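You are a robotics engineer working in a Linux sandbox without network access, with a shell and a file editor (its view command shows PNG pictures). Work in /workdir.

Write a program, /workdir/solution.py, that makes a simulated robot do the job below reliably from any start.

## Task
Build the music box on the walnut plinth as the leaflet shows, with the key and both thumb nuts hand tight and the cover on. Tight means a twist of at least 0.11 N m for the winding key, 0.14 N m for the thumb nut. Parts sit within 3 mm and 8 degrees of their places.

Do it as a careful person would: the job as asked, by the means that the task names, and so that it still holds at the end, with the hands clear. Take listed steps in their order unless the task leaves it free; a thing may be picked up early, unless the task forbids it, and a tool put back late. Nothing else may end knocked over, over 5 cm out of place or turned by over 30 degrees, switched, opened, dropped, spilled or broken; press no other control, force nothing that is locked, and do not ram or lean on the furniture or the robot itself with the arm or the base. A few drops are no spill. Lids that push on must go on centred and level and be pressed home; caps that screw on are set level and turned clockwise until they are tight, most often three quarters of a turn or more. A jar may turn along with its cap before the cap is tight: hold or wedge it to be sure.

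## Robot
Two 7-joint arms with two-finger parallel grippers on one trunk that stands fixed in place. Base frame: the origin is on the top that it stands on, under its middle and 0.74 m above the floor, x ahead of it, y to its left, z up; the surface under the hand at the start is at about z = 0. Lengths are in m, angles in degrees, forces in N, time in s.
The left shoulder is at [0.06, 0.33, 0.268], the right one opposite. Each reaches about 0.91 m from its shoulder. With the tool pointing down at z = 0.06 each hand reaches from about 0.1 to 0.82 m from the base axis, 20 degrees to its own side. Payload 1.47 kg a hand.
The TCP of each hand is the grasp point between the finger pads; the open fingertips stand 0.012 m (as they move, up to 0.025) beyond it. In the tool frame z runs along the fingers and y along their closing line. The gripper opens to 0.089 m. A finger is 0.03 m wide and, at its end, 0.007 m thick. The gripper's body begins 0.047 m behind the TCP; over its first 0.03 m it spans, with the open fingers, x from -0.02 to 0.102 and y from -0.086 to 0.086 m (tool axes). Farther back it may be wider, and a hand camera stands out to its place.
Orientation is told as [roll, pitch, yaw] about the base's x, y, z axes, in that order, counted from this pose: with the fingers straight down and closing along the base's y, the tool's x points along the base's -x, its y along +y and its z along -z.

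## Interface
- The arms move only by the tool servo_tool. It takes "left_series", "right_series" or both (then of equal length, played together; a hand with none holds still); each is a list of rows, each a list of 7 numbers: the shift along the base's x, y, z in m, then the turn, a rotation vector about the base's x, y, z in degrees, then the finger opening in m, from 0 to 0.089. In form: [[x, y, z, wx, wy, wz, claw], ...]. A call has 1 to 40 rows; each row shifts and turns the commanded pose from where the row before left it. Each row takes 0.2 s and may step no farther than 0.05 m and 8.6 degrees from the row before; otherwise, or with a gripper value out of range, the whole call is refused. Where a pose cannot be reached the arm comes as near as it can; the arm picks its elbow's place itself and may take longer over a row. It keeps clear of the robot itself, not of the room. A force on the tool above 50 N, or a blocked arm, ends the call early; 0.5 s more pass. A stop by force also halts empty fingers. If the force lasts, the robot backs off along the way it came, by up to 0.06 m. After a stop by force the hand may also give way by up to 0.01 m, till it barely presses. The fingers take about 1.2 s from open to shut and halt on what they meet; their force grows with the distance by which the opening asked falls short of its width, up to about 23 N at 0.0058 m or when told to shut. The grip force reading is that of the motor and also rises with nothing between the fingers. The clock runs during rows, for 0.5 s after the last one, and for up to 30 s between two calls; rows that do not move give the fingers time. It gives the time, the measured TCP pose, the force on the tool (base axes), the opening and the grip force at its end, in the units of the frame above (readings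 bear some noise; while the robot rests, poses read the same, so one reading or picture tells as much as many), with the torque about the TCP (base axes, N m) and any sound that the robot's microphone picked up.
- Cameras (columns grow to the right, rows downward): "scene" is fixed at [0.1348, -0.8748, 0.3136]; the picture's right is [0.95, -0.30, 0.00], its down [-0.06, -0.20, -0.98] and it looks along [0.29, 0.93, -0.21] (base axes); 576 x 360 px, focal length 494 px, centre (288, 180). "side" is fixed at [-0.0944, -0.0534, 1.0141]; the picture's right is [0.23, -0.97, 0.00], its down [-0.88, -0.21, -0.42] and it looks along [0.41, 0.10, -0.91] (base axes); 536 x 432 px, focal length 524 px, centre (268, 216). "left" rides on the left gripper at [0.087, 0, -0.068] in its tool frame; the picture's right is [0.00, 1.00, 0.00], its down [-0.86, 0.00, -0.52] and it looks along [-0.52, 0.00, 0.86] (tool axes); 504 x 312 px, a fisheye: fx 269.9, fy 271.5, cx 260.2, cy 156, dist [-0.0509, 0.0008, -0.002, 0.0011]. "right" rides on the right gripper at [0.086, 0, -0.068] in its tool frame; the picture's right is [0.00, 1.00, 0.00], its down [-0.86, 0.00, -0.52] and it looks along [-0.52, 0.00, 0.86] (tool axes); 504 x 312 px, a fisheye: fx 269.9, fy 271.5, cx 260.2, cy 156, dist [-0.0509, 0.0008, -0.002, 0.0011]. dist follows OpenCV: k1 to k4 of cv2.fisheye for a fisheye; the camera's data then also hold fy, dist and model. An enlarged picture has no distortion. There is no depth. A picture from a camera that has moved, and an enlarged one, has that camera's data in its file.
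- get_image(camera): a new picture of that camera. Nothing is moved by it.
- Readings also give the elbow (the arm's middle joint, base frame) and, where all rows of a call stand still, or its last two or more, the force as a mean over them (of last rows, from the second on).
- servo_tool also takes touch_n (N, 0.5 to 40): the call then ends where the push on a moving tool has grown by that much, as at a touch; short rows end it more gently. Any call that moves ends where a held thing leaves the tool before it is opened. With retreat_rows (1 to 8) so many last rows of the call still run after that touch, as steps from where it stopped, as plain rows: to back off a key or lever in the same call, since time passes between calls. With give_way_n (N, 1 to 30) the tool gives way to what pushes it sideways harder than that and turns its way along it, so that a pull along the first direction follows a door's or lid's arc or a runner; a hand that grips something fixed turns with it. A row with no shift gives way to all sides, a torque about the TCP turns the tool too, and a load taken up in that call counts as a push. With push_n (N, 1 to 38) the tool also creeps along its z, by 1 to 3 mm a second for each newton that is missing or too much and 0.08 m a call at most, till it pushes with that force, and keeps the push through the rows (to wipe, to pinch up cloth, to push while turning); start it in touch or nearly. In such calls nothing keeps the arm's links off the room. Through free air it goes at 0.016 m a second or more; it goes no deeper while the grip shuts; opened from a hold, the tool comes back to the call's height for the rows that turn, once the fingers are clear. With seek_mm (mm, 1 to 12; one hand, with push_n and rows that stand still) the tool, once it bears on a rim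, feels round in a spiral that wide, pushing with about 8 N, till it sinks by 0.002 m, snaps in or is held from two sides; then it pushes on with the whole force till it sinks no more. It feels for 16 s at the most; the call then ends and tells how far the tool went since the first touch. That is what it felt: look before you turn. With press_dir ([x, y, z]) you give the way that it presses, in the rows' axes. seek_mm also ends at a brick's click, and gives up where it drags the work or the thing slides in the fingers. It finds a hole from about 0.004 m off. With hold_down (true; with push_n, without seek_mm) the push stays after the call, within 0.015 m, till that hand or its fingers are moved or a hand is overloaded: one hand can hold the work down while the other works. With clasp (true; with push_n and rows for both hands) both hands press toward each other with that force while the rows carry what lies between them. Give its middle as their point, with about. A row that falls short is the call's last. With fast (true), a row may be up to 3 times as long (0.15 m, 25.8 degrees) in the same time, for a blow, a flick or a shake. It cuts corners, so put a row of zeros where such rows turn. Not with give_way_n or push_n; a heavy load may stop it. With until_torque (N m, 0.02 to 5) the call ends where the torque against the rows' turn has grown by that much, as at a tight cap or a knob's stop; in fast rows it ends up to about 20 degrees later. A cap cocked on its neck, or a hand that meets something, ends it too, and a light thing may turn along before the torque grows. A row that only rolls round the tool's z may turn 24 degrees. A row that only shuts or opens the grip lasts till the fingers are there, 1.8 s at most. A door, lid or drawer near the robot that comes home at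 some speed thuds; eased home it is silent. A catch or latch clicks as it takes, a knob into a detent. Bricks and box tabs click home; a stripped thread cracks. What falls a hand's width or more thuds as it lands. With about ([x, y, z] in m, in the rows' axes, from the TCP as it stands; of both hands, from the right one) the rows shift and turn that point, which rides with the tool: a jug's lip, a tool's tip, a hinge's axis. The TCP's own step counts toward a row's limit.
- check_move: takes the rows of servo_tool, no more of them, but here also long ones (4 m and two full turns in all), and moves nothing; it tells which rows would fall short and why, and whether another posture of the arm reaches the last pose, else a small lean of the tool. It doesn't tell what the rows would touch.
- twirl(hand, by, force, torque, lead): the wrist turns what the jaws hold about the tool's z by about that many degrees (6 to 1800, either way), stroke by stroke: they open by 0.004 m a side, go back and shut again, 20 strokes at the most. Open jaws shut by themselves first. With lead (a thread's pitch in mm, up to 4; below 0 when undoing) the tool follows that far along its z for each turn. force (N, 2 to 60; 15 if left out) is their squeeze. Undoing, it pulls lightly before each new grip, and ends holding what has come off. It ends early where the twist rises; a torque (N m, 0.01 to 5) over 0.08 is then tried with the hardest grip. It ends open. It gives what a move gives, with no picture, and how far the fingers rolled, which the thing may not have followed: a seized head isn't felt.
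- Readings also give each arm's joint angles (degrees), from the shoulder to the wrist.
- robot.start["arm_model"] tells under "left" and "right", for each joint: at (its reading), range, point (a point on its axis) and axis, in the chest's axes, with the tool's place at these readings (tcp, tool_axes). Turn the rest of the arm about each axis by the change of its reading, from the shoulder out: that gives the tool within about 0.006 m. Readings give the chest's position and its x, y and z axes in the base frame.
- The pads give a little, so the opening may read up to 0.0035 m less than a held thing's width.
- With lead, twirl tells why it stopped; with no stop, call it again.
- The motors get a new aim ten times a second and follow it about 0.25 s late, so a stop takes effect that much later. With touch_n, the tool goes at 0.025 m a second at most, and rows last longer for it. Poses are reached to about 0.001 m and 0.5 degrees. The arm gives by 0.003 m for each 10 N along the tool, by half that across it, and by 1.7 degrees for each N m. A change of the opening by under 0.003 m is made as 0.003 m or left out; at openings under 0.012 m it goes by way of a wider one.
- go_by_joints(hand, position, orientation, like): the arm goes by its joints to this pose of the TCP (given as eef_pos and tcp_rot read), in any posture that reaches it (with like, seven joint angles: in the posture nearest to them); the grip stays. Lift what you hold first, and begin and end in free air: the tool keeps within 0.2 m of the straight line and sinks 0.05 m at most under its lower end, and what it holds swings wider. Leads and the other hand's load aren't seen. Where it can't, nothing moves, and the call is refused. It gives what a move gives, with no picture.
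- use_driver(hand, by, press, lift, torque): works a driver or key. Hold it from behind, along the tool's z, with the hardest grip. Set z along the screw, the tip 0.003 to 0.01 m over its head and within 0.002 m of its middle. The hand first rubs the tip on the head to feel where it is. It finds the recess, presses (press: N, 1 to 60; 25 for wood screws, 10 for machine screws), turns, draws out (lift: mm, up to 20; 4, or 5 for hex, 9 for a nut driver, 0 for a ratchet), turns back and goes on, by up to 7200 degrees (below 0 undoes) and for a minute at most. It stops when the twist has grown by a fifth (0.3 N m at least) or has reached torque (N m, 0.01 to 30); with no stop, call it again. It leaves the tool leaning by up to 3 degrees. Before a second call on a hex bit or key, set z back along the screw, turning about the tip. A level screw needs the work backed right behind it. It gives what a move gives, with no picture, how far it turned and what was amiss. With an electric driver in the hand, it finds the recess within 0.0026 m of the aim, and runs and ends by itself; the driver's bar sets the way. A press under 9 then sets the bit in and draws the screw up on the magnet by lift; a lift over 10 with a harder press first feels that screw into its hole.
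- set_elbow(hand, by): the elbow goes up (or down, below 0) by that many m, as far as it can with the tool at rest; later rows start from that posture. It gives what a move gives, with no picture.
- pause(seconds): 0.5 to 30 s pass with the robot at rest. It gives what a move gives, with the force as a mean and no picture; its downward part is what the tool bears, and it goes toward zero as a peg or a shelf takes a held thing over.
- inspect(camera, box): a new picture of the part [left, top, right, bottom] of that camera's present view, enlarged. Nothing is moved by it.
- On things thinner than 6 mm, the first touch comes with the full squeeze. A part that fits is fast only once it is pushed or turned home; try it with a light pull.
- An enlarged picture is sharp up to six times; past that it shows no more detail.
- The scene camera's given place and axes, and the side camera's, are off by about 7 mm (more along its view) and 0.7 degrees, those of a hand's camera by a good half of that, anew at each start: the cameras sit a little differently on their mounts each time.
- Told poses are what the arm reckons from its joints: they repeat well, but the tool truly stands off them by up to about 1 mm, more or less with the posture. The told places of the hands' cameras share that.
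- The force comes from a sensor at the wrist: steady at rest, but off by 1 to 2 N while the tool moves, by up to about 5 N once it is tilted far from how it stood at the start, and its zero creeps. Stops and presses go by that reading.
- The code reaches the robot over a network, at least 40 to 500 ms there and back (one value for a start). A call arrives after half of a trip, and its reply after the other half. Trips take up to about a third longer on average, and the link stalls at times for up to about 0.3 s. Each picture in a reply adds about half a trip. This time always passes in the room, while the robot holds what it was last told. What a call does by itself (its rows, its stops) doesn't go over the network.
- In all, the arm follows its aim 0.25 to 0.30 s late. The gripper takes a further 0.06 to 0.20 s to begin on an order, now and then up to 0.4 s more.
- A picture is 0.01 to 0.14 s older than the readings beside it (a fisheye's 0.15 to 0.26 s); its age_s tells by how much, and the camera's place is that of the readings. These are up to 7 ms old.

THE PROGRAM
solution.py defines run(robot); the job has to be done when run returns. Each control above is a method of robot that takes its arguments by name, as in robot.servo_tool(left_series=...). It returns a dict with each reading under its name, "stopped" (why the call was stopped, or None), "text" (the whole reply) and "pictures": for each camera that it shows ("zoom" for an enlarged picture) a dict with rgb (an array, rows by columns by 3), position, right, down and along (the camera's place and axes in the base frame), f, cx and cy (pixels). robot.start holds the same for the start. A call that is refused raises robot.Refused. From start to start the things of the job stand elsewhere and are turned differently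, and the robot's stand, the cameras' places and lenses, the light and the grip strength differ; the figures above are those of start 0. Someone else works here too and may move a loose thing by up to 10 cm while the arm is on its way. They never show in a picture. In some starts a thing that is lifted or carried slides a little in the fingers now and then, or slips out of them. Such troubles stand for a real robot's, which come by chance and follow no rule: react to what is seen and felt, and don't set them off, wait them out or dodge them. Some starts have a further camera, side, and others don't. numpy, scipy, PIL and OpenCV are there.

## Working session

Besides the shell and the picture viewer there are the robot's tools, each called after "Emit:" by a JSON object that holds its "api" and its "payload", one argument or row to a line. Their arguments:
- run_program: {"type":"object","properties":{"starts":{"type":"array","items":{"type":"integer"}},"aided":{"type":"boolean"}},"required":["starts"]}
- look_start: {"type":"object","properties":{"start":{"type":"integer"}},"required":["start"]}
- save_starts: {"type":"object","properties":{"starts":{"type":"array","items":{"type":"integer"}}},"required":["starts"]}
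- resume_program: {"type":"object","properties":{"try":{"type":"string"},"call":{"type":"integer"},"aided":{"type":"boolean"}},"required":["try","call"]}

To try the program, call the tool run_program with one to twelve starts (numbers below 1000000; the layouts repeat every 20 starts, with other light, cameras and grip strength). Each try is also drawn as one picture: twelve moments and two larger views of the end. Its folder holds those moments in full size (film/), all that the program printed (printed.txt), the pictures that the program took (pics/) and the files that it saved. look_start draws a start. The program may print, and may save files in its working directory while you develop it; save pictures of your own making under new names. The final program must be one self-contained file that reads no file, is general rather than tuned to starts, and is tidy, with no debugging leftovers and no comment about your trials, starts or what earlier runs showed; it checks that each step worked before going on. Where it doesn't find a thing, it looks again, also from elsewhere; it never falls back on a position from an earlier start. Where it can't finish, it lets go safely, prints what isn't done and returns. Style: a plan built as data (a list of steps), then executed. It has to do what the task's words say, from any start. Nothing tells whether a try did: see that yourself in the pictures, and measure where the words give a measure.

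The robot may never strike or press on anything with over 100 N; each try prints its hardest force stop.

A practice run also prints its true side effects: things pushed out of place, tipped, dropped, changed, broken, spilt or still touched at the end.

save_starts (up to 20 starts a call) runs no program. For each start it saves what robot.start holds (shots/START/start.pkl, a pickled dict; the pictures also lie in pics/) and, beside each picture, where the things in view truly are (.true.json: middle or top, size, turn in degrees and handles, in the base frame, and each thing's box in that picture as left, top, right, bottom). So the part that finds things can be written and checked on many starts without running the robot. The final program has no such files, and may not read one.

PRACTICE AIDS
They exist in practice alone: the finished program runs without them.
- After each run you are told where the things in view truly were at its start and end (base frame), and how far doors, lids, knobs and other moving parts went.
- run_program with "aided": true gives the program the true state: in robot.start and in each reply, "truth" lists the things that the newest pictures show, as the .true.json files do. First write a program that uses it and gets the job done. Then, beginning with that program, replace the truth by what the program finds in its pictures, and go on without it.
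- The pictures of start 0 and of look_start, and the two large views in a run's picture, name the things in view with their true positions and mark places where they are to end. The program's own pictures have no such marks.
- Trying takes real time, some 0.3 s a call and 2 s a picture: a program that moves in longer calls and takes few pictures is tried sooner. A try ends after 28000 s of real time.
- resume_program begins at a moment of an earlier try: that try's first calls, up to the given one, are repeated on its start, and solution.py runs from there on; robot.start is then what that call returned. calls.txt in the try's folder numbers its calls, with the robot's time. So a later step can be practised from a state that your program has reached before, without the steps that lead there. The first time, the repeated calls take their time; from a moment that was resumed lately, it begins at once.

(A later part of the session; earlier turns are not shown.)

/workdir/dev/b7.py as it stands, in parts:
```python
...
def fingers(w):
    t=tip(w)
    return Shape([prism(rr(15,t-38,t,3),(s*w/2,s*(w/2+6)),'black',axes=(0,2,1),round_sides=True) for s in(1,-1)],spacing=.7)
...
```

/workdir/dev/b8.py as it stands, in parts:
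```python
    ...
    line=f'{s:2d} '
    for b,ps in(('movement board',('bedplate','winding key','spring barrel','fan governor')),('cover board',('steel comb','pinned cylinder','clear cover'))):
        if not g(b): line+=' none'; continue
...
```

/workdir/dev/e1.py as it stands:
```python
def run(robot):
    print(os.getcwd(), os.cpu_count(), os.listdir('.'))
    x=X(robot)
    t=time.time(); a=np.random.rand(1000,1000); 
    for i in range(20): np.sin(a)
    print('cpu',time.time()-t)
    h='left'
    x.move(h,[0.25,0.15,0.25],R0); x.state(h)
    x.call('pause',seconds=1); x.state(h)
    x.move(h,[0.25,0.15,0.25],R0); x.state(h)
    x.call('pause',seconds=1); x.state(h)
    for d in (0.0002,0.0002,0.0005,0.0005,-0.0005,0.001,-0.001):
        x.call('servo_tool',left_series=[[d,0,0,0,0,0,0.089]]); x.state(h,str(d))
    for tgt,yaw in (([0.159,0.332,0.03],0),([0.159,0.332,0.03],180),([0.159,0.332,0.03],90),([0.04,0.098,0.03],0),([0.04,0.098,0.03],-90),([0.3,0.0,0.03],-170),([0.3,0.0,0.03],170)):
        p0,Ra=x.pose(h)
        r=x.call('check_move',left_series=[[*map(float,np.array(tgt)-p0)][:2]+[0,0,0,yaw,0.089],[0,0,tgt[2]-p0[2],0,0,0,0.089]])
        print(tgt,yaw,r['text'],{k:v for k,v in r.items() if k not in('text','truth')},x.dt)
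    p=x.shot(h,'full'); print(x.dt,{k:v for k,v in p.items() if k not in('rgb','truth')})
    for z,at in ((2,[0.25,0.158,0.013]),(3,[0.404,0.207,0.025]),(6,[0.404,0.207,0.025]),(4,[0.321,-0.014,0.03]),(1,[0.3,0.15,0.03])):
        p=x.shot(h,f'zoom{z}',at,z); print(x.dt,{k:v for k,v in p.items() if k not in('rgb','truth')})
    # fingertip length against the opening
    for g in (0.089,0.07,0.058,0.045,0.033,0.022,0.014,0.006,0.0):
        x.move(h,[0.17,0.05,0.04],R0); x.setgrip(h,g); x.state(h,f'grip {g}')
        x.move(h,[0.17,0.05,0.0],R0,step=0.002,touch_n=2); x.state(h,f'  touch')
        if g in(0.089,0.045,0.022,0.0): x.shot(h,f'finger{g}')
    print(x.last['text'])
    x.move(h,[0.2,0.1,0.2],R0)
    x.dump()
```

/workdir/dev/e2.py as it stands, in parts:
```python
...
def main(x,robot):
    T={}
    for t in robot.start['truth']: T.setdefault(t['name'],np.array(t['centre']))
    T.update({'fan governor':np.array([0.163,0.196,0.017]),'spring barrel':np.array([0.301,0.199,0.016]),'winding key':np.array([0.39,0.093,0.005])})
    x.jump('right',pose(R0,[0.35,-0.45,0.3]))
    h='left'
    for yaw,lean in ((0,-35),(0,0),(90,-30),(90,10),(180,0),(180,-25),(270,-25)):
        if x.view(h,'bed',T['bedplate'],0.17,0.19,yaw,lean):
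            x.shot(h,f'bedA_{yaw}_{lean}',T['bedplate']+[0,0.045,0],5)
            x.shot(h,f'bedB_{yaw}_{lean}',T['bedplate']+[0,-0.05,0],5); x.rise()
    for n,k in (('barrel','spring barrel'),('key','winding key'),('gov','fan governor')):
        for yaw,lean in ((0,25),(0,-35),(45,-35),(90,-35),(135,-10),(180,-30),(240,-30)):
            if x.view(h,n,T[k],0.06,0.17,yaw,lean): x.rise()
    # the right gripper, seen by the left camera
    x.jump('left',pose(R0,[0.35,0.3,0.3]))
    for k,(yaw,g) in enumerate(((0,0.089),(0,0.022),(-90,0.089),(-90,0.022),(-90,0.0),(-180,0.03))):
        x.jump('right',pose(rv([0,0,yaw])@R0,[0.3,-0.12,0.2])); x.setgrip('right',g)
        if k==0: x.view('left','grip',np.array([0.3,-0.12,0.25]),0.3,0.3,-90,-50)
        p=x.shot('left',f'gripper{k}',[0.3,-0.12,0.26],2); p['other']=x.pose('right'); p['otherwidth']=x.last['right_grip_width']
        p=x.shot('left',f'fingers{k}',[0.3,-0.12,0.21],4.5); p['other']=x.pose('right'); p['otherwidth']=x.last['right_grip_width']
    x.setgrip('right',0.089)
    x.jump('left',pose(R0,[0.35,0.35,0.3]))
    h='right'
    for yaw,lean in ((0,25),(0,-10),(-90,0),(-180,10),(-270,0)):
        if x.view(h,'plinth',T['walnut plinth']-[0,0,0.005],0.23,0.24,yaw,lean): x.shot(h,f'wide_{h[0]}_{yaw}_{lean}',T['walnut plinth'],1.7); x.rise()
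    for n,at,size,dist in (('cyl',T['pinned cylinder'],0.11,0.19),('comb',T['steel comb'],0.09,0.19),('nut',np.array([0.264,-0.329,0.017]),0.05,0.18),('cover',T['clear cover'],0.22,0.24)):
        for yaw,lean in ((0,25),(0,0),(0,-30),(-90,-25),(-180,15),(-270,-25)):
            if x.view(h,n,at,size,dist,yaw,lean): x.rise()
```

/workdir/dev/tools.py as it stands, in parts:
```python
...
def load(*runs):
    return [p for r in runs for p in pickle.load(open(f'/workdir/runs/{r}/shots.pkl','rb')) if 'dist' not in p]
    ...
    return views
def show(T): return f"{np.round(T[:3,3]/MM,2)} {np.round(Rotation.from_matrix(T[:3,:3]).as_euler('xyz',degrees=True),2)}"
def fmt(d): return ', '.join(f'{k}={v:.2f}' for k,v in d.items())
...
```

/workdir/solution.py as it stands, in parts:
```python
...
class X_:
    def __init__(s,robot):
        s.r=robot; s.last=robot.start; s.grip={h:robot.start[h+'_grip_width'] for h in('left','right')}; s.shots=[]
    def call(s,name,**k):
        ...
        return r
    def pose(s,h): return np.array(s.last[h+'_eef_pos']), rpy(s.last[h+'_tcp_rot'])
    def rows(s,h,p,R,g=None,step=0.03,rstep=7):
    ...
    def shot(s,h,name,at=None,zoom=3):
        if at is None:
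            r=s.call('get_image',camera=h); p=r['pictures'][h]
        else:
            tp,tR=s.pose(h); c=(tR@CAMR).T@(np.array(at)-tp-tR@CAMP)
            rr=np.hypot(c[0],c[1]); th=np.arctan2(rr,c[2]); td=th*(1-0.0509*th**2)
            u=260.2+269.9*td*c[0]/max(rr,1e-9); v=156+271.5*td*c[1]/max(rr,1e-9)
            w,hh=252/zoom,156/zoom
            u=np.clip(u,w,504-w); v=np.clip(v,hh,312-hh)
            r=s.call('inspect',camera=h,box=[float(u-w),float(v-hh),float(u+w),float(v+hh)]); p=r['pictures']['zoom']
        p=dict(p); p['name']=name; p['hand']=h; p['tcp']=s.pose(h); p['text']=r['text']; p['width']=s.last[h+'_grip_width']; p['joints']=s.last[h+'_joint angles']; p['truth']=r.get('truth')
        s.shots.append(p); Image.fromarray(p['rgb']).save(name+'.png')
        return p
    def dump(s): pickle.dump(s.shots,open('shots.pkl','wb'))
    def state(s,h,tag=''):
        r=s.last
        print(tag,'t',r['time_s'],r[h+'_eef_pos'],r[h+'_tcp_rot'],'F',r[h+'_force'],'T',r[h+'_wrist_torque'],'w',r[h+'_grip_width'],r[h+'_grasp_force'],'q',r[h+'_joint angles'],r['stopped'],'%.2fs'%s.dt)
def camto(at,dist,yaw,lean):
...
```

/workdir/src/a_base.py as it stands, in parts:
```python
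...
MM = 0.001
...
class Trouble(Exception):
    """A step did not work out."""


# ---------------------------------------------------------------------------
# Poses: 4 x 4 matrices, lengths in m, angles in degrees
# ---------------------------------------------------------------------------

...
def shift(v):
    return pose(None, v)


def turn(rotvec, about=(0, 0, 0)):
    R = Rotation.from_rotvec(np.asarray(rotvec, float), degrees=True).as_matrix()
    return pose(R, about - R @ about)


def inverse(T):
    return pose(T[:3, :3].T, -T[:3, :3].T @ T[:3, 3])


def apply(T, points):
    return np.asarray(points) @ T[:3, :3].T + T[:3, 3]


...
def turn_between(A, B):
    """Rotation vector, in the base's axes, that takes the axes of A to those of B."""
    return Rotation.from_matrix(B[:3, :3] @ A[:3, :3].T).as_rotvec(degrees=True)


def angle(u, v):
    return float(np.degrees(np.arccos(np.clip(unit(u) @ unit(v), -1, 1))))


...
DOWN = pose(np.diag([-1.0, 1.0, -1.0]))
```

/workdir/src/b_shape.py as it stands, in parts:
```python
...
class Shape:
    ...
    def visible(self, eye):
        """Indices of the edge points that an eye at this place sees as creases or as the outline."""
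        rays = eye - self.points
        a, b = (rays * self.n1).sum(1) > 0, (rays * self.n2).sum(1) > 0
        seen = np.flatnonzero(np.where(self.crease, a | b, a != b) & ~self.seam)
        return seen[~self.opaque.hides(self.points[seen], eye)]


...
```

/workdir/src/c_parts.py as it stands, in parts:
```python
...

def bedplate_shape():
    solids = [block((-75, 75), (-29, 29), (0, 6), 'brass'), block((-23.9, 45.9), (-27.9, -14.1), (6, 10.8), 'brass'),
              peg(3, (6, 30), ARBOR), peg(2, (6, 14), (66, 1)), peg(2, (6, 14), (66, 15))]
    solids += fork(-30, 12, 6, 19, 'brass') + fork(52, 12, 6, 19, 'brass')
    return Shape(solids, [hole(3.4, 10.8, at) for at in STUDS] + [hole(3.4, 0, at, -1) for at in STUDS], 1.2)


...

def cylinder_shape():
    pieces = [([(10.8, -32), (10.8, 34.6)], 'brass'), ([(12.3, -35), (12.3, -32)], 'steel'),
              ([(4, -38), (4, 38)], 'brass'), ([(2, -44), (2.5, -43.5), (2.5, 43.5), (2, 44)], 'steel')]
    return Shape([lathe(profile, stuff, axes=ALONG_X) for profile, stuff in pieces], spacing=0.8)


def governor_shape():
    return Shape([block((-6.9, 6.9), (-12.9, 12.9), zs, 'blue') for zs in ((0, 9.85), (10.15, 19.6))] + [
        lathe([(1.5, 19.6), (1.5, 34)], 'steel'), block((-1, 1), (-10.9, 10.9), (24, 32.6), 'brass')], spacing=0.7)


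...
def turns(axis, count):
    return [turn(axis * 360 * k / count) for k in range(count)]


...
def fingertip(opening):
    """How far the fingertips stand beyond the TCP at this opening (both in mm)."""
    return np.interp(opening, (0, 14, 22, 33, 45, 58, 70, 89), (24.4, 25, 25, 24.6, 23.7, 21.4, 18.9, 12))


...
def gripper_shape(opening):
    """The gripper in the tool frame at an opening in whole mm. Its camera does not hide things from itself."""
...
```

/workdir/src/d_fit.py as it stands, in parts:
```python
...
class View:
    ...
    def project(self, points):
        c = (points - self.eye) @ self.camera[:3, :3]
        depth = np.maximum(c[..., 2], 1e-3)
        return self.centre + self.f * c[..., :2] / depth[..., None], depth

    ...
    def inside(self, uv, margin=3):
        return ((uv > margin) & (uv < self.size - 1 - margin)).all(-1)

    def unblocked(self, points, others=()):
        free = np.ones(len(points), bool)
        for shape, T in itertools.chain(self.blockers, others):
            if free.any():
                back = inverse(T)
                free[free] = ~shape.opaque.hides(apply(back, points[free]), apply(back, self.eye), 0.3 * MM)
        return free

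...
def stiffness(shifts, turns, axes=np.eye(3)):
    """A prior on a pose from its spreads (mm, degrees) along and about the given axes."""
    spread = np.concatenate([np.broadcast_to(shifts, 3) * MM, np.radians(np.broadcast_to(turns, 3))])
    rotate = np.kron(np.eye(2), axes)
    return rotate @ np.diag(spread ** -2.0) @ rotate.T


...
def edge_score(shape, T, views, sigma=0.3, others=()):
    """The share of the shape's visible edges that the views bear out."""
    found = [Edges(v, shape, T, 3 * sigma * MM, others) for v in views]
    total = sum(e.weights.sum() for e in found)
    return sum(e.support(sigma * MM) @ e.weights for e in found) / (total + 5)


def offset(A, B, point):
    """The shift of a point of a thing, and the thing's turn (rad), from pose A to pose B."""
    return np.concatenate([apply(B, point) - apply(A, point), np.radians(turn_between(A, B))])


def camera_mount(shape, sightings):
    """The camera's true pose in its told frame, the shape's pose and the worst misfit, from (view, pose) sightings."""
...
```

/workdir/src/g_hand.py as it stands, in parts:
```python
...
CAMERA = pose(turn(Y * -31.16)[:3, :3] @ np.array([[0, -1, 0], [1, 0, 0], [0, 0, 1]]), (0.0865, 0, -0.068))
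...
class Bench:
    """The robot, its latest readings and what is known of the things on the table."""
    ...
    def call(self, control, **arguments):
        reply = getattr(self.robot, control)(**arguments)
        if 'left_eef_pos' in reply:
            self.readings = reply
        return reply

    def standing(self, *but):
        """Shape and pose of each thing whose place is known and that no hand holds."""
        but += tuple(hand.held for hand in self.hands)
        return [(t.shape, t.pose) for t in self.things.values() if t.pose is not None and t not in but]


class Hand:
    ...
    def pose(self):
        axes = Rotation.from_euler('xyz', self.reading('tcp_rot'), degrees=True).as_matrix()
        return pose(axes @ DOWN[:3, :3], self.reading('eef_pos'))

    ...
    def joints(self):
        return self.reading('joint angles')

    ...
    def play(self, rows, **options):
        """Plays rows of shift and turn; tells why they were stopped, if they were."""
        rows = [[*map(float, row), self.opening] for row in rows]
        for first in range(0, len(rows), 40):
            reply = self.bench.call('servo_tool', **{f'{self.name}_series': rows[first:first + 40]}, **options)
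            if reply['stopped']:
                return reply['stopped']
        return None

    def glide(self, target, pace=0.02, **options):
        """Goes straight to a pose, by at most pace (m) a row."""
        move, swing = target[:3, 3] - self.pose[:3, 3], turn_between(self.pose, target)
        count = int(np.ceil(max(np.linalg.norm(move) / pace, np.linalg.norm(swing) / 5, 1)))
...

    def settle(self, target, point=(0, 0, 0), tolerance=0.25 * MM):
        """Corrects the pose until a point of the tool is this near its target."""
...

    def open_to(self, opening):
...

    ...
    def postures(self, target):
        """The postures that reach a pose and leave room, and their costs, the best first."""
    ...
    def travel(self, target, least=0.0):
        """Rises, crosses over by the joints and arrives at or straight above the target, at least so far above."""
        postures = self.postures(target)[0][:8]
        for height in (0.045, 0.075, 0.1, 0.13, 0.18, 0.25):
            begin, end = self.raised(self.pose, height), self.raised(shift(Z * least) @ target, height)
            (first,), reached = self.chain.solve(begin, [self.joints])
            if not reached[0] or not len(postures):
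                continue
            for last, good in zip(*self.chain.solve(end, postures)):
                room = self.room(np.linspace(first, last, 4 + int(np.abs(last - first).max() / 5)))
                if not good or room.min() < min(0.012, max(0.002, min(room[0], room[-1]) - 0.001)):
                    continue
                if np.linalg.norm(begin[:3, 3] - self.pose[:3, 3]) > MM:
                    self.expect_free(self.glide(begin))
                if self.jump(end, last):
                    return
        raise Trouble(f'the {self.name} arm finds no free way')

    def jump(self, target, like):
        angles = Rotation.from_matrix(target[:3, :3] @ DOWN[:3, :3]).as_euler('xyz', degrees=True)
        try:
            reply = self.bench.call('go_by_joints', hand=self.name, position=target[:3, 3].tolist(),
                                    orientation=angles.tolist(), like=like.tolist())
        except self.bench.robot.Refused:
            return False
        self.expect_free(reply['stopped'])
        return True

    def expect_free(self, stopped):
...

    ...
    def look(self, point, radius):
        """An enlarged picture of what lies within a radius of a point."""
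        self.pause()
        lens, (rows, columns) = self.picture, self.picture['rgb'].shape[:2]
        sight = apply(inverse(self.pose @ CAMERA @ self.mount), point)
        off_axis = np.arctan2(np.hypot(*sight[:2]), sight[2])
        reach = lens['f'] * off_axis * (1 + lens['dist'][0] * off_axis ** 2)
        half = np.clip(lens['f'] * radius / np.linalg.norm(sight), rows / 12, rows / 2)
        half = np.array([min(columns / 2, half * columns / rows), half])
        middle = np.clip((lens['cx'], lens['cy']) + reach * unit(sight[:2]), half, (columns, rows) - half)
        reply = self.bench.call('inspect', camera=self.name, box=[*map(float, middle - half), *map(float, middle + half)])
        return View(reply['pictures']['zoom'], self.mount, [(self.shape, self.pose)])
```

```bash
cd /workdir; python3 - <<'EOF'
s=open('src/g_hand.py').read()
s=s.replace('''        half = np.clip(lens['f'] * radius / np.linalg.norm(sight), rows / 12, rows / 2)
        half = np.array([min(columns / 2, half * columns / rows), half])
''','''        half = np.clip(lens['f'] * radius / np.linalg.norm(sight), columns / 12, (columns / 2, rows / 2))
''')
open('src/g_hand.py','w').write(s)
EOF
cat > src/h_look.py <<'EOF'


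# ---------------------------------------------------------------------------
# Looking at things
# ---------------------------------------------------------------------------

SURE = 0.4


def view_from_elsewhere(hand, point, radius, earlier=(), leans=(0, 20, -15)):
    """Takes the hand's camera to a place unlike the earlier views' and looks at a point."""
    distance, options = 0.16 + 0.7 * radius, []
    for yaw, lean in itertools.product(range(0, 360, 30), leans):
        T = turn(Z * yaw) @ turn(Y * lean) @ DOWN
        camera = T @ CAMERA
        T = shift(point - distance * camera[:3, 2] - camera[:3, 3]) @ T
        alike = sum(max(0, 90 - np.linalg.norm(turn_between(camera, view.camera))) for view in earlier)
        sight = point + np.linspace(0.03, 0.15, 13)[:, None] * -camera[:3, 2]
        hidden = any(shape.hull.distance(apply(inverse(P), sight)).min() < 0 for shape, P in hand.bench.standing()
                     if np.linalg.norm(apply(P, shape.middle) - point) > 0.01)
        options.append((alike / 12 + 3 * hidden + (lean != leans[0]), T))
    for _, T in cheapest(options, lambda T: posture_cost(hand, T), 4):
        try:
            hand.travel(T)
            return hand.look(point, radius)
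        except NoWay:
            continue
    raise NoWay(f'the {hand.name} camera cannot get a view')


def posture_cost(hand, T):
    Q, costs = hand.postures(T)
    return (costs + np.abs(Q - hand.joints).max(1) / 200).min() if len(Q) else np.inf


def cheapest(options, extra_cost, count=1):
    """The best few of (cost, option), once a dear extra cost is added; it is only worked out where it can matter."""
    best = []
    for cost, option in sorted(options, key=lambda o: o[0]):
        if len(best) == count and cost >= best[-1][0]:
            break
        cost += extra_cost(option)
        if cost < np.inf:
            best = sorted(best + [(cost, option)], key=lambda o: o[0])[:count]
    return best


def calibrate(hand, plinth):
    """Finds how the camera truly sits on the hand, from views of the plinth all round."""
    sightings = []
    for lean in (-15, 20, -15, 20):
        view = view_from_elsewhere(hand, plinth.middle, 0.125, [v for v, _ in sightings], (lean, 0))
        T = fit(plinth.shape, plinth.pose, [view], (10, 7, 5, 3, 2, 1, 0.7), stiffness(10, (1, 1, 5)))
        sightings.append((view, T))
    hand.mount, plinth.pose, misfits = camera_mount(plinth.shape, sightings)
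    hand.bench.level = plinth.pose[2, 3]


def study(hand, thing):
    """Measures a thing's pose from two sides."""
    views = []
    for _ in range(2):
        views.append(view_from_elsewhere(hand, thing.middle, thing.shape.radius + 0.02, views))
    others = hand.bench.standing(thing)
    thing.pose = fit(thing.shape, thing.pose, views, (6, 4, 3, 2, 1.5, 1, 0.7), others=others)
    return edge_score(thing.shape, thing.pose, views, others=others) > SURE


def track(hand, thing, view, prior, reaches=(2, 1, 0.7)):
    """Corrects a thing's pose from one more view; what is mounted moves with the plinth."""
    bench = hand.bench
    others = bench.standing(thing) + ([(hand.held.shape, hand.pose @ hand.hold)] if hand.held else [])
    T = fit(thing.shape, thing.pose, [view], reaches, prior, others)
    if edge_score(thing.shape, T, [view], others=others) < SURE:
        return False
    moved = T @ inverse(thing.pose)
    for t in bench.things.values():
        if t is thing or t.mounted and thing.mounted:
            t.pose = moved @ t.pose
    return True


def check_hold(hand, view):
    """Measures how the held thing sits in the fingers."""
    thing, tool = hand.held, hand.pose
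    T = fit(thing.shape, tool @ hand.hold, [view], (3, 2, 1, 0.7), stiffness((1, 0.3, 1.5), (1.5, 5, 1.5), tool[:3, :3]))
    if edge_score(thing.shape, T, [view]) < SURE:
        return False
    hand.hold = inverse(tool) @ T
    return True
EOF
python3 - <<'EOF'
s=open('/workdir/src/a_base.py').read()
s=s.replace('''    """A step did not work out."""
''','''    """A step did not work out."""


class NoWay(Trouble):
    """An arm cannot get where it should; it has not touched anything."""
''')
open('/workdir/src/a_base.py','w').write(s)
s=open('/workdir/src/g_hand.py').read()
s=s.replace("raise Trouble(f'the {self.name} arm finds no free way')","raise NoWay(f'the {self.name} arm finds no free way')")
open('/workdir/src/g_hand.py','w').write(s)
EOF
cat > src/i_work.py <<'EOF'


# ---------------------------------------------------------------------------
# Picking and placing
# ---------------------------------------------------------------------------

@dataclass
class Grasp:
    """The tool's pose in a part's frame, and how wide the fingers are shut on it and open round it (m)."""
    tool: np.ndarray
    width: float
    opening: float


def grasps(thing, start, goal, sunk):
    """(cost, grasp) for a part that is to go from one pose to another; at the goal the fingers may reach so far below it."""
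    shape = thing.shape
    for grip, flip, lean in itertools.product(thing.kind.grips, (1, -1), np.arange(-120, 121, 7.5)):
        across = flip * np.array(grip.across, float)
        axes = turn(across * lean) @ pose(np.column_stack([np.cross(across, -Z), across, -Z]))
        tilts = [angle(apply(pose(T[:3, :3]), axes[:3, 2]), -Z) for T in (start, goal)]
        if max(tilts) > 80 or abs(start[2, :3] @ across) > 0.45:
            continue
        for aside in (0, 4, -4, 8, -8, 11, -11, 13, -13):
            depth = grip.depth * MM
            for T, below in ((start, 0), (goal, sunk)):
                up = T[2, :3] @ axes[:3, :3]
                corners = np.array([(s * 14.5 - aside, t * grip.width / 2, 0) for s in (1, -1) for t in (1, -1)]) * MM
                height = T[2, :3] @ np.multiply(grip.at, MM) - (shape.corners @ T[2, :3]).min() + (corners @ up).min()
                depth = min(depth, (height + below - 0.7 * MM) / -up[2])
            if depth < 1.5 * MM:
                continue
            tool = shift(np.multiply(grip.at, MM)) @ axes @ shift((-aside * MM, 0, depth - fingertip(grip.width) * MM))
            cost = sum(tilts) / 30 + abs(lean) / 20 + (max(tilts) / 40) ** 2 + abs(aside) / 4 + 3 * (1 - depth / (grip.depth * MM))
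            yield cost, Grasp(tool, grip.width * MM, (grip.width + 10) * MM)


def gripper_cost(hand, T, grasp, others):
    """The cost of the gripper's coming down to a pose, and of its closing there, among other things."""
    stages = [(grasp.width, 0)] + [(grasp.opening, rise) for rise in (0, 0.012, 0.025, 0.045)]
    room = 0.01
    for opening, rise in stages:
        shape, P = gripper_shape(round(opening / MM)), shift(Z * rise) @ T
        if apply(P, shape.corners)[:, 2].min() < hand.bench.level - 0.7 * MM:
            return np.inf
        for other, Q in others:
            if np.linalg.norm(apply(Q, other.middle) - T[:3, 3]) < other.radius + 0.2:
                room = min(room, gap(shape, P, other, Q, room))
        if room < -0.7 * MM:
            return np.inf
    costs = hand.postures(T)[1]
    return costs[0] + 0.5 * max(0, 3 - room / MM) if len(costs) else np.inf


def plan_move(hand, thing, goals, sunk):
    """The cost, the part's pose among its twins, the grasp and the goal for the best way to move a part."""
    others = hand.bench.standing(thing)
    placings = {}

    def placing(grasp):
        key = grasp.tool.round(5).tobytes()
        if key not in placings:
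            best = cheapest([(0, goal) for goal in goals], lambda goal: gripper_cost(hand, goal @ grasp.tool, grasp, others))
            placings[key] = best[0] if best else (np.inf, None)
        return placings[key]

    def cost_of(option):
        start, grasp = option
        cost = gripper_cost(hand, start @ grasp.tool, grasp, others)
        return cost if cost == np.inf else cost + placing(grasp)[0]

    starts = [thing.pose @ twin for twin in thing.kind.twins] if thing.kind.folds == ROUND else [thing.pose]
    options = [(cost, (start, grasp)) for start in starts for cost, grasp in grasps(thing, start, goals[0], sunk)]
    for cost, (start, grasp) in cheapest(options, cost_of):
        return cost, start, grasp, placing(grasp)[1]
    raise NoWay(f'the {hand.name} hand has no way to take the {thing.name}')


def lower(hand, target, touch=4.0, pace=1.0 * MM):
    """Goes slowly to a pose; tells whether it touched something on the way."""
    return bool(hand.glide(target, pace, touch_n=touch))


def pick(hand, thing, grasp):
    hand.open_to(grasp.opening)
    hand.travel(thing.pose @ grasp.tool, 0.04)
    for rise in (0.025, 0.004):
        if lower(hand, shift(Z * rise) @ thing.pose @ grasp.tool, 6, 5 * MM):
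            raise Trouble(f'the fingers met something on the way to the {thing.name}')
        if not track(hand, thing, hand.look(thing.middle, thing.shape.radius + 0.008), stiffness((0.6, 0.6, 0.3), 0.6)):
            raise Trouble(f'the {thing.name} is not where it was')
    target = thing.pose @ grasp.tool
    hand.settle(shift(Z * 0.004) @ target)
    if lower(hand, target):
        hand.glide(shift(Z * 2 * MM) @ hand.pose)
    else:
        hand.settle(target)
    hand.open_to(0)
    if not -4.5 * MM < hand.width - grasp.width < 2.5 * MM:
        raise Trouble(f'the fingers did not close on the {thing.name}')
    hand.held, hand.hold = thing, inverse(hand.pose) @ thing.pose
    hand.glide(shift(Z * 0.02) @ hand.pose, 4 * MM)
    if not check_hold(hand, hand.look(apply(hand.pose @ hand.hold, thing.shape.middle), thing.shape.radius + 0.008)):
        raise Trouble(f'the {thing.name} is not seen in the fingers')


def line_up(hand, host, seat, rise):
    """Holds the part straight above its seat, correcting by what the camera sees of both."""
    thing = hand.held
    hand.expect_free(hand.glide(shift(Z * rise) @ host.pose @ seat @ inverse(hand.hold), 4 * MM, touch_n=6))
    held_at = apply(hand.pose @ hand.hold, thing.shape.middle)
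    near, wide = hand.look(held_at, thing.shape.radius + 0.008), hand.look(host.middle, 0.09)
    if not check_hold(hand, near):
        raise Trouble(f'the {thing.name} is not seen in the fingers')
    if not track(hand, host, wide, stiffness((1, 1, 0.2), (0.1, 0.1, 1))):
        raise Trouble(f'the {host.name} is not where it was')


def put(hand, host, seat, entry, depth):
    """Lowers the held part to its seat; tells how far above it the part came to rest."""
    hand.travel(shift(Z * entry) @ host.pose @ seat @ inverse(hand.hold), 0.02)
    for rise in (0.012, 0.004):
        line_up(hand, host, seat, entry + rise)
    target = host.pose @ seat @ inverse(hand.hold)
    hand.settle(shift(Z * (entry + 0.002)) @ target, hand.hold[:3, 3])
    if not lower(hand, shift(Z * (entry - 0.003)) @ target, pace=0.5 * MM):
        lower(hand, shift(Z * (entry - depth - 0.002)) @ target)
    return hand.pose[2, 3] - target[2, 3]


def let_go(hand, opening):
    thing = hand.held
    thing.pose = hand.pose @ hand.hold
    hand.open_to(opening)
    hand.held = None
    hand.glide(shift(Z * 0.05) @ hand.pose, 8 * MM)


def park(hand):
    hand.travel(shift((0.3, 0.36 * hand.side, 0.3)) @ turn(Z * -20 * hand.side) @ DOWN)


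KINDS = {'plinth': PLINTH, 'bedplate': BEDPLATE, 'spring barrel': BARREL, 'winding key': KEY, 'cylinder': CYLINDER,
         'governor': GOVERNOR, 'comb': COMB, 'first thumb nut': NUT, 'second thumb nut': NUT, 'cover': COVER,
         'movement board': MOVEMENT_BOARD, 'cover board': COVER_BOARD, 'leaflet': LEAFLET}
EOF
cat > dev/dbg.py <<'EOF'


# ======== development only ========
import time, pickle, os, sys
from PIL import Image
np.set_printoptions(precision=2,suppress=True,linewidth=200)
def show(T): return f"{np.round(T[:3,3]/MM,2)} {np.round(Rotation.from_matrix(T[:3,:3]).as_euler('xyz',degrees=True),2)}"
NAMES={id(k.shape):n.split()[-1] for n,k in KINDS.items()}
class DBG: n=0; t0=time.time(); bench=None; calls=0; views=[]
def log(*a): print('[%4d %6.1f %5.0f]'%(DBG.calls,DBG.bench.readings['time_s'] if DBG.bench else 0,time.time()-DBG.t0),*a)
def overlay(v,items):
    im=v.rgb.copy()
    for sh,T in items:
        i=sh.visible(apply(inverse(T),v.eye)); P=apply(T,sh.points[i]); P=P[v.unblocked(P)][::2]; uv=v.project(P)[0]
        for x,y in np.round(uv[v.inside(uv,1)]).astype(int): im[y,x]=(0,255,255); im[y,x+1]=(0,255,255)
    return im
_call=Bench.call
def call(self,control,**k):
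    DBG.bench=self; DBG.calls+=1
    try: r=_call(self,control,**k)
    except self.robot.Refused as e: log('REFUSED',control,e); raise
    if control in('servo_tool','go_by_joints','twirl'):
        h=k.get('hand') or ('left' if 'left_series' in k else 'right'); H=[x for x in self.hands if x.name==h][0]
        extra={a:b for a,b in k.items() if a in('touch_n','push_n','until_torque','seek_mm','by','torque','lead')}
        rows=k.get(h+'_series'); d=np.round(np.sum(rows,0)[:6]*[1e3,1e3,1e3,1,1,1],2) if rows else ''
        log(control[:5],h[0],len(rows) if rows else '',d,extra or '','->',np.round(np.array(r[h+'_eef_pos'])*1e3,1),r[h+'_tcp_rot'],'F',r[h+'_force'],'Tz',r[h+'_wrist_torque'][2],'w %.1f'%(r[h+'_grip_width']*1e3),'q',np.round(r[h+'_joint angles']).astype(int),'room %.0f'%(1e3*H.room(H.joints[None],False)[0]),r['stopped'] or '',*[l for l in r['text'].split('\n') if not l.startswith(('left_','right_','chest','time_s','truth'))])
    return r
Bench.call=call
_fit=fit
def fit(shape,T,views,*a,**k):
    R=_fit(shape,T,views,*a,**k)
    if getattr(DBG,'quiet',False): return R
    others=k.get('others',a[2] if len(a)>2 else ())
    DBG.n+=1; n=NAMES[id(shape)]; o=offset(T,R,shape.middle)
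    log(f'FIT {DBG.n} {n}',show(R),'moved',o[:3]/MM,np.degrees(o[3:]),'score %.2f'%edge_score(shape,R,views,others=others))
    Image.fromarray(np.hstack([overlay(v,[(shape,R)]) for v in views])).save(f'fit{DBG.n:03d}_{n}.jpg',quality=90)
    return R
TRUE={'plinth':'walnut plinth','cylinder':'pinned cylinder','governor':'fan governor','comb':'steel comb','cover':'clear cover','leaflet':'music box leaflet','first thumb nut':'thumb nut','second thumb nut':'thumb nut'}
def from_truth(bench,truth):
    truth=list(truth)
    for n,t in bench.things.items():
        m=[x for x in truth if x['name']==TRUE.get(n,n)]
        if not m: log('no truth for',n); continue
        x=m[0]; truth.remove(x); mid=t.shape.middle*(1,1,1)
        if n=='plinth': mid=np.array([0,0,.03])
        tilt=x['tilt'] if n=='winding key' else 0
        t.pose=shift(np.array(x['centre'])+[0,0,0.0007])@turn(Z*x['yaw'])@turn(X*tilt)@shift(-mid)
EOF
cat > dev/e5.py <<'EOF'
def run(robot):
    bench=Bench(robot,KINDS); DBG.bench=bench; L,R=bench.hands; T=bench.things
    from_truth(bench,robot.start['truth']); bench.walls=(-0.75,0.58)
    T['governor'].pose=shift([.163,.196,0.0007])@turn(Z*-13)
    T['spring barrel'].pose=shift([.301,.199,0.0087])
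    T['winding key'].pose=shift([.39,.093,.0055])@turn(Z*-15)@turn(X*105)@shift([0,0,-.0115])
    T['plinth'].mounted=True
    park(R); calibrate(L,T['plinth']); log('mount',show(L.mount),show(T['plinth'].pose))
    for name,host,seat,entry in (('bedplate','plinth',(0,0,24),36),('spring barrel','bedplate',(-54,8,6),24)):
        t=T[name]; host=T[host]; seat=shift(np.array(seat)*MM)
        log('study',study(L,t))
        cost,t.pose,g,goal=plan_move(L,t,[host.pose@seat@w for w in t.kind.twins],0)
        log('plan',cost,show(g.tool),show(goal))
        pick(L,t,g); log('hold',show(L.hold),'planned',show(inverse(g.tool)))
        log('put',put(L,host,inverse(host.pose)@goal,entry*MM,entry*MM)/MM)
        let_go(L,g.opening); t.mounted=True
        track(L,t,L.look(t.middle,t.shape.radius+0.01),stiffness(1,1))
        log('rel',show(inverse(host.pose)@t.pose))
    pickle.dump({'poses':{n:(t.pose,t.mounted) for n,t in T.items()},'mounts':[h.mount for h in bench.hands],'level':bench.level},open('state.pkl','wb'))
EOF
cat > build.sh <<'EOF'
#!/bin/sh
cd /workdir; cat src/*.py "$@" > solution.py; python3 -c "import ast;ast.parse(open('solution.py').read())"
EOF
chmod +x build.sh; ./build.sh dev/dbg.py dev/e5.py
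cat > dev/offline.py <<'EOF'
import pickle,sys,json,glob
exec(open('/workdir/solution.py').read())
class FakeRobot:
    class Refused(Exception): pass
    def __init__(s,n): s.start=pickle.load(open(f'/workdir/shots/{n}/start.pkl','rb'))
def truth(s):
    out={}
    for f in glob.glob(f'/workdir/shots/{s}/pics/*.true.json'):
        for t in json.load(open(f))['things']: out[t['name'],tuple(t['centre'])]=t
    return list(out.values())
EOF
cat > /tmp/t.py <<'EOF'
exec(open('/workdir/dev/offline.py').read())
b=Bench(FakeRobot(15),KINDS); DBG.bench=b; from_truth(b,truth(15)); L,R=b.hands; T=b.things; b.walls=(-0.75,0.58); b.level=0.0007
b.readings['right_joint angles']=R.postures(shift((0.3,-0.36,0.3))@turn(Z*20)@DOWN)[0][0]; print(b.readings['right_joint angles'])
for name,host,seat,sunk in (('bedplate','plinth',(0,0,24),0),('spring barrel','bedplate',(-54,8,6),0),('winding key','bedplate',(-54,8,29),0.007)):
    t=T[name]; host=T[host]; seat=shift(np.array(seat)*MM)
    cost,t.pose,g,goal=plan_move(L,t,[host.pose@seat@w for w in (turns(Z,24) if name=='winding key' else t.kind.twins)],sunk)
    log(name,cost,show(g.tool),'pick',show(t.pose@g.tool@DOWN),'place',show(goal@g.tool@DOWN)); t.pose=goal
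EOF
python3 /tmp/t.py
```

```text
[ -7.07 -47.94   0.   143.55   0.    84.39 152.92]
[   0    0.0     0] bedplate 1.150217590214595 [ 2.   0.  22.1] [180.   0. 180.] pick [373.  218.   39.8] [  0.   0. -90.] place [300.  -22.   46.8] [  0.   0. -90.]
[   0    0.0     3] spring barrel 0.2965049236431666 [ 0.   0.  28.6] [180.   0. 180.] pick [301.  199.   37.3] [  0.   0. 107.] place [308.   34.   59.3] [ 0.  0. 90.]Traceback (most recent call last):
  File "/tmp/t.py", line 6, in <module>
    cost,t.pose,g,goal=plan_move(L,t,[host.pose@seat@w for w in (turns(Z,24) if name=='winding key' else t.kind.twins)],sunk)
                       ~~~~~~~~~^^^^^^^^^^^^^^^^^^^^^^^^^^^^^^^^^^^^^^^^^^^^^^^^^^^^^^^^^^^^^^^^^^^^^^^^^^^^^^^^^^^^^^^^^^^^^
  File "<string>", line 1018, in plan_move
NoWay: the left hand has no way to take the winding key
```

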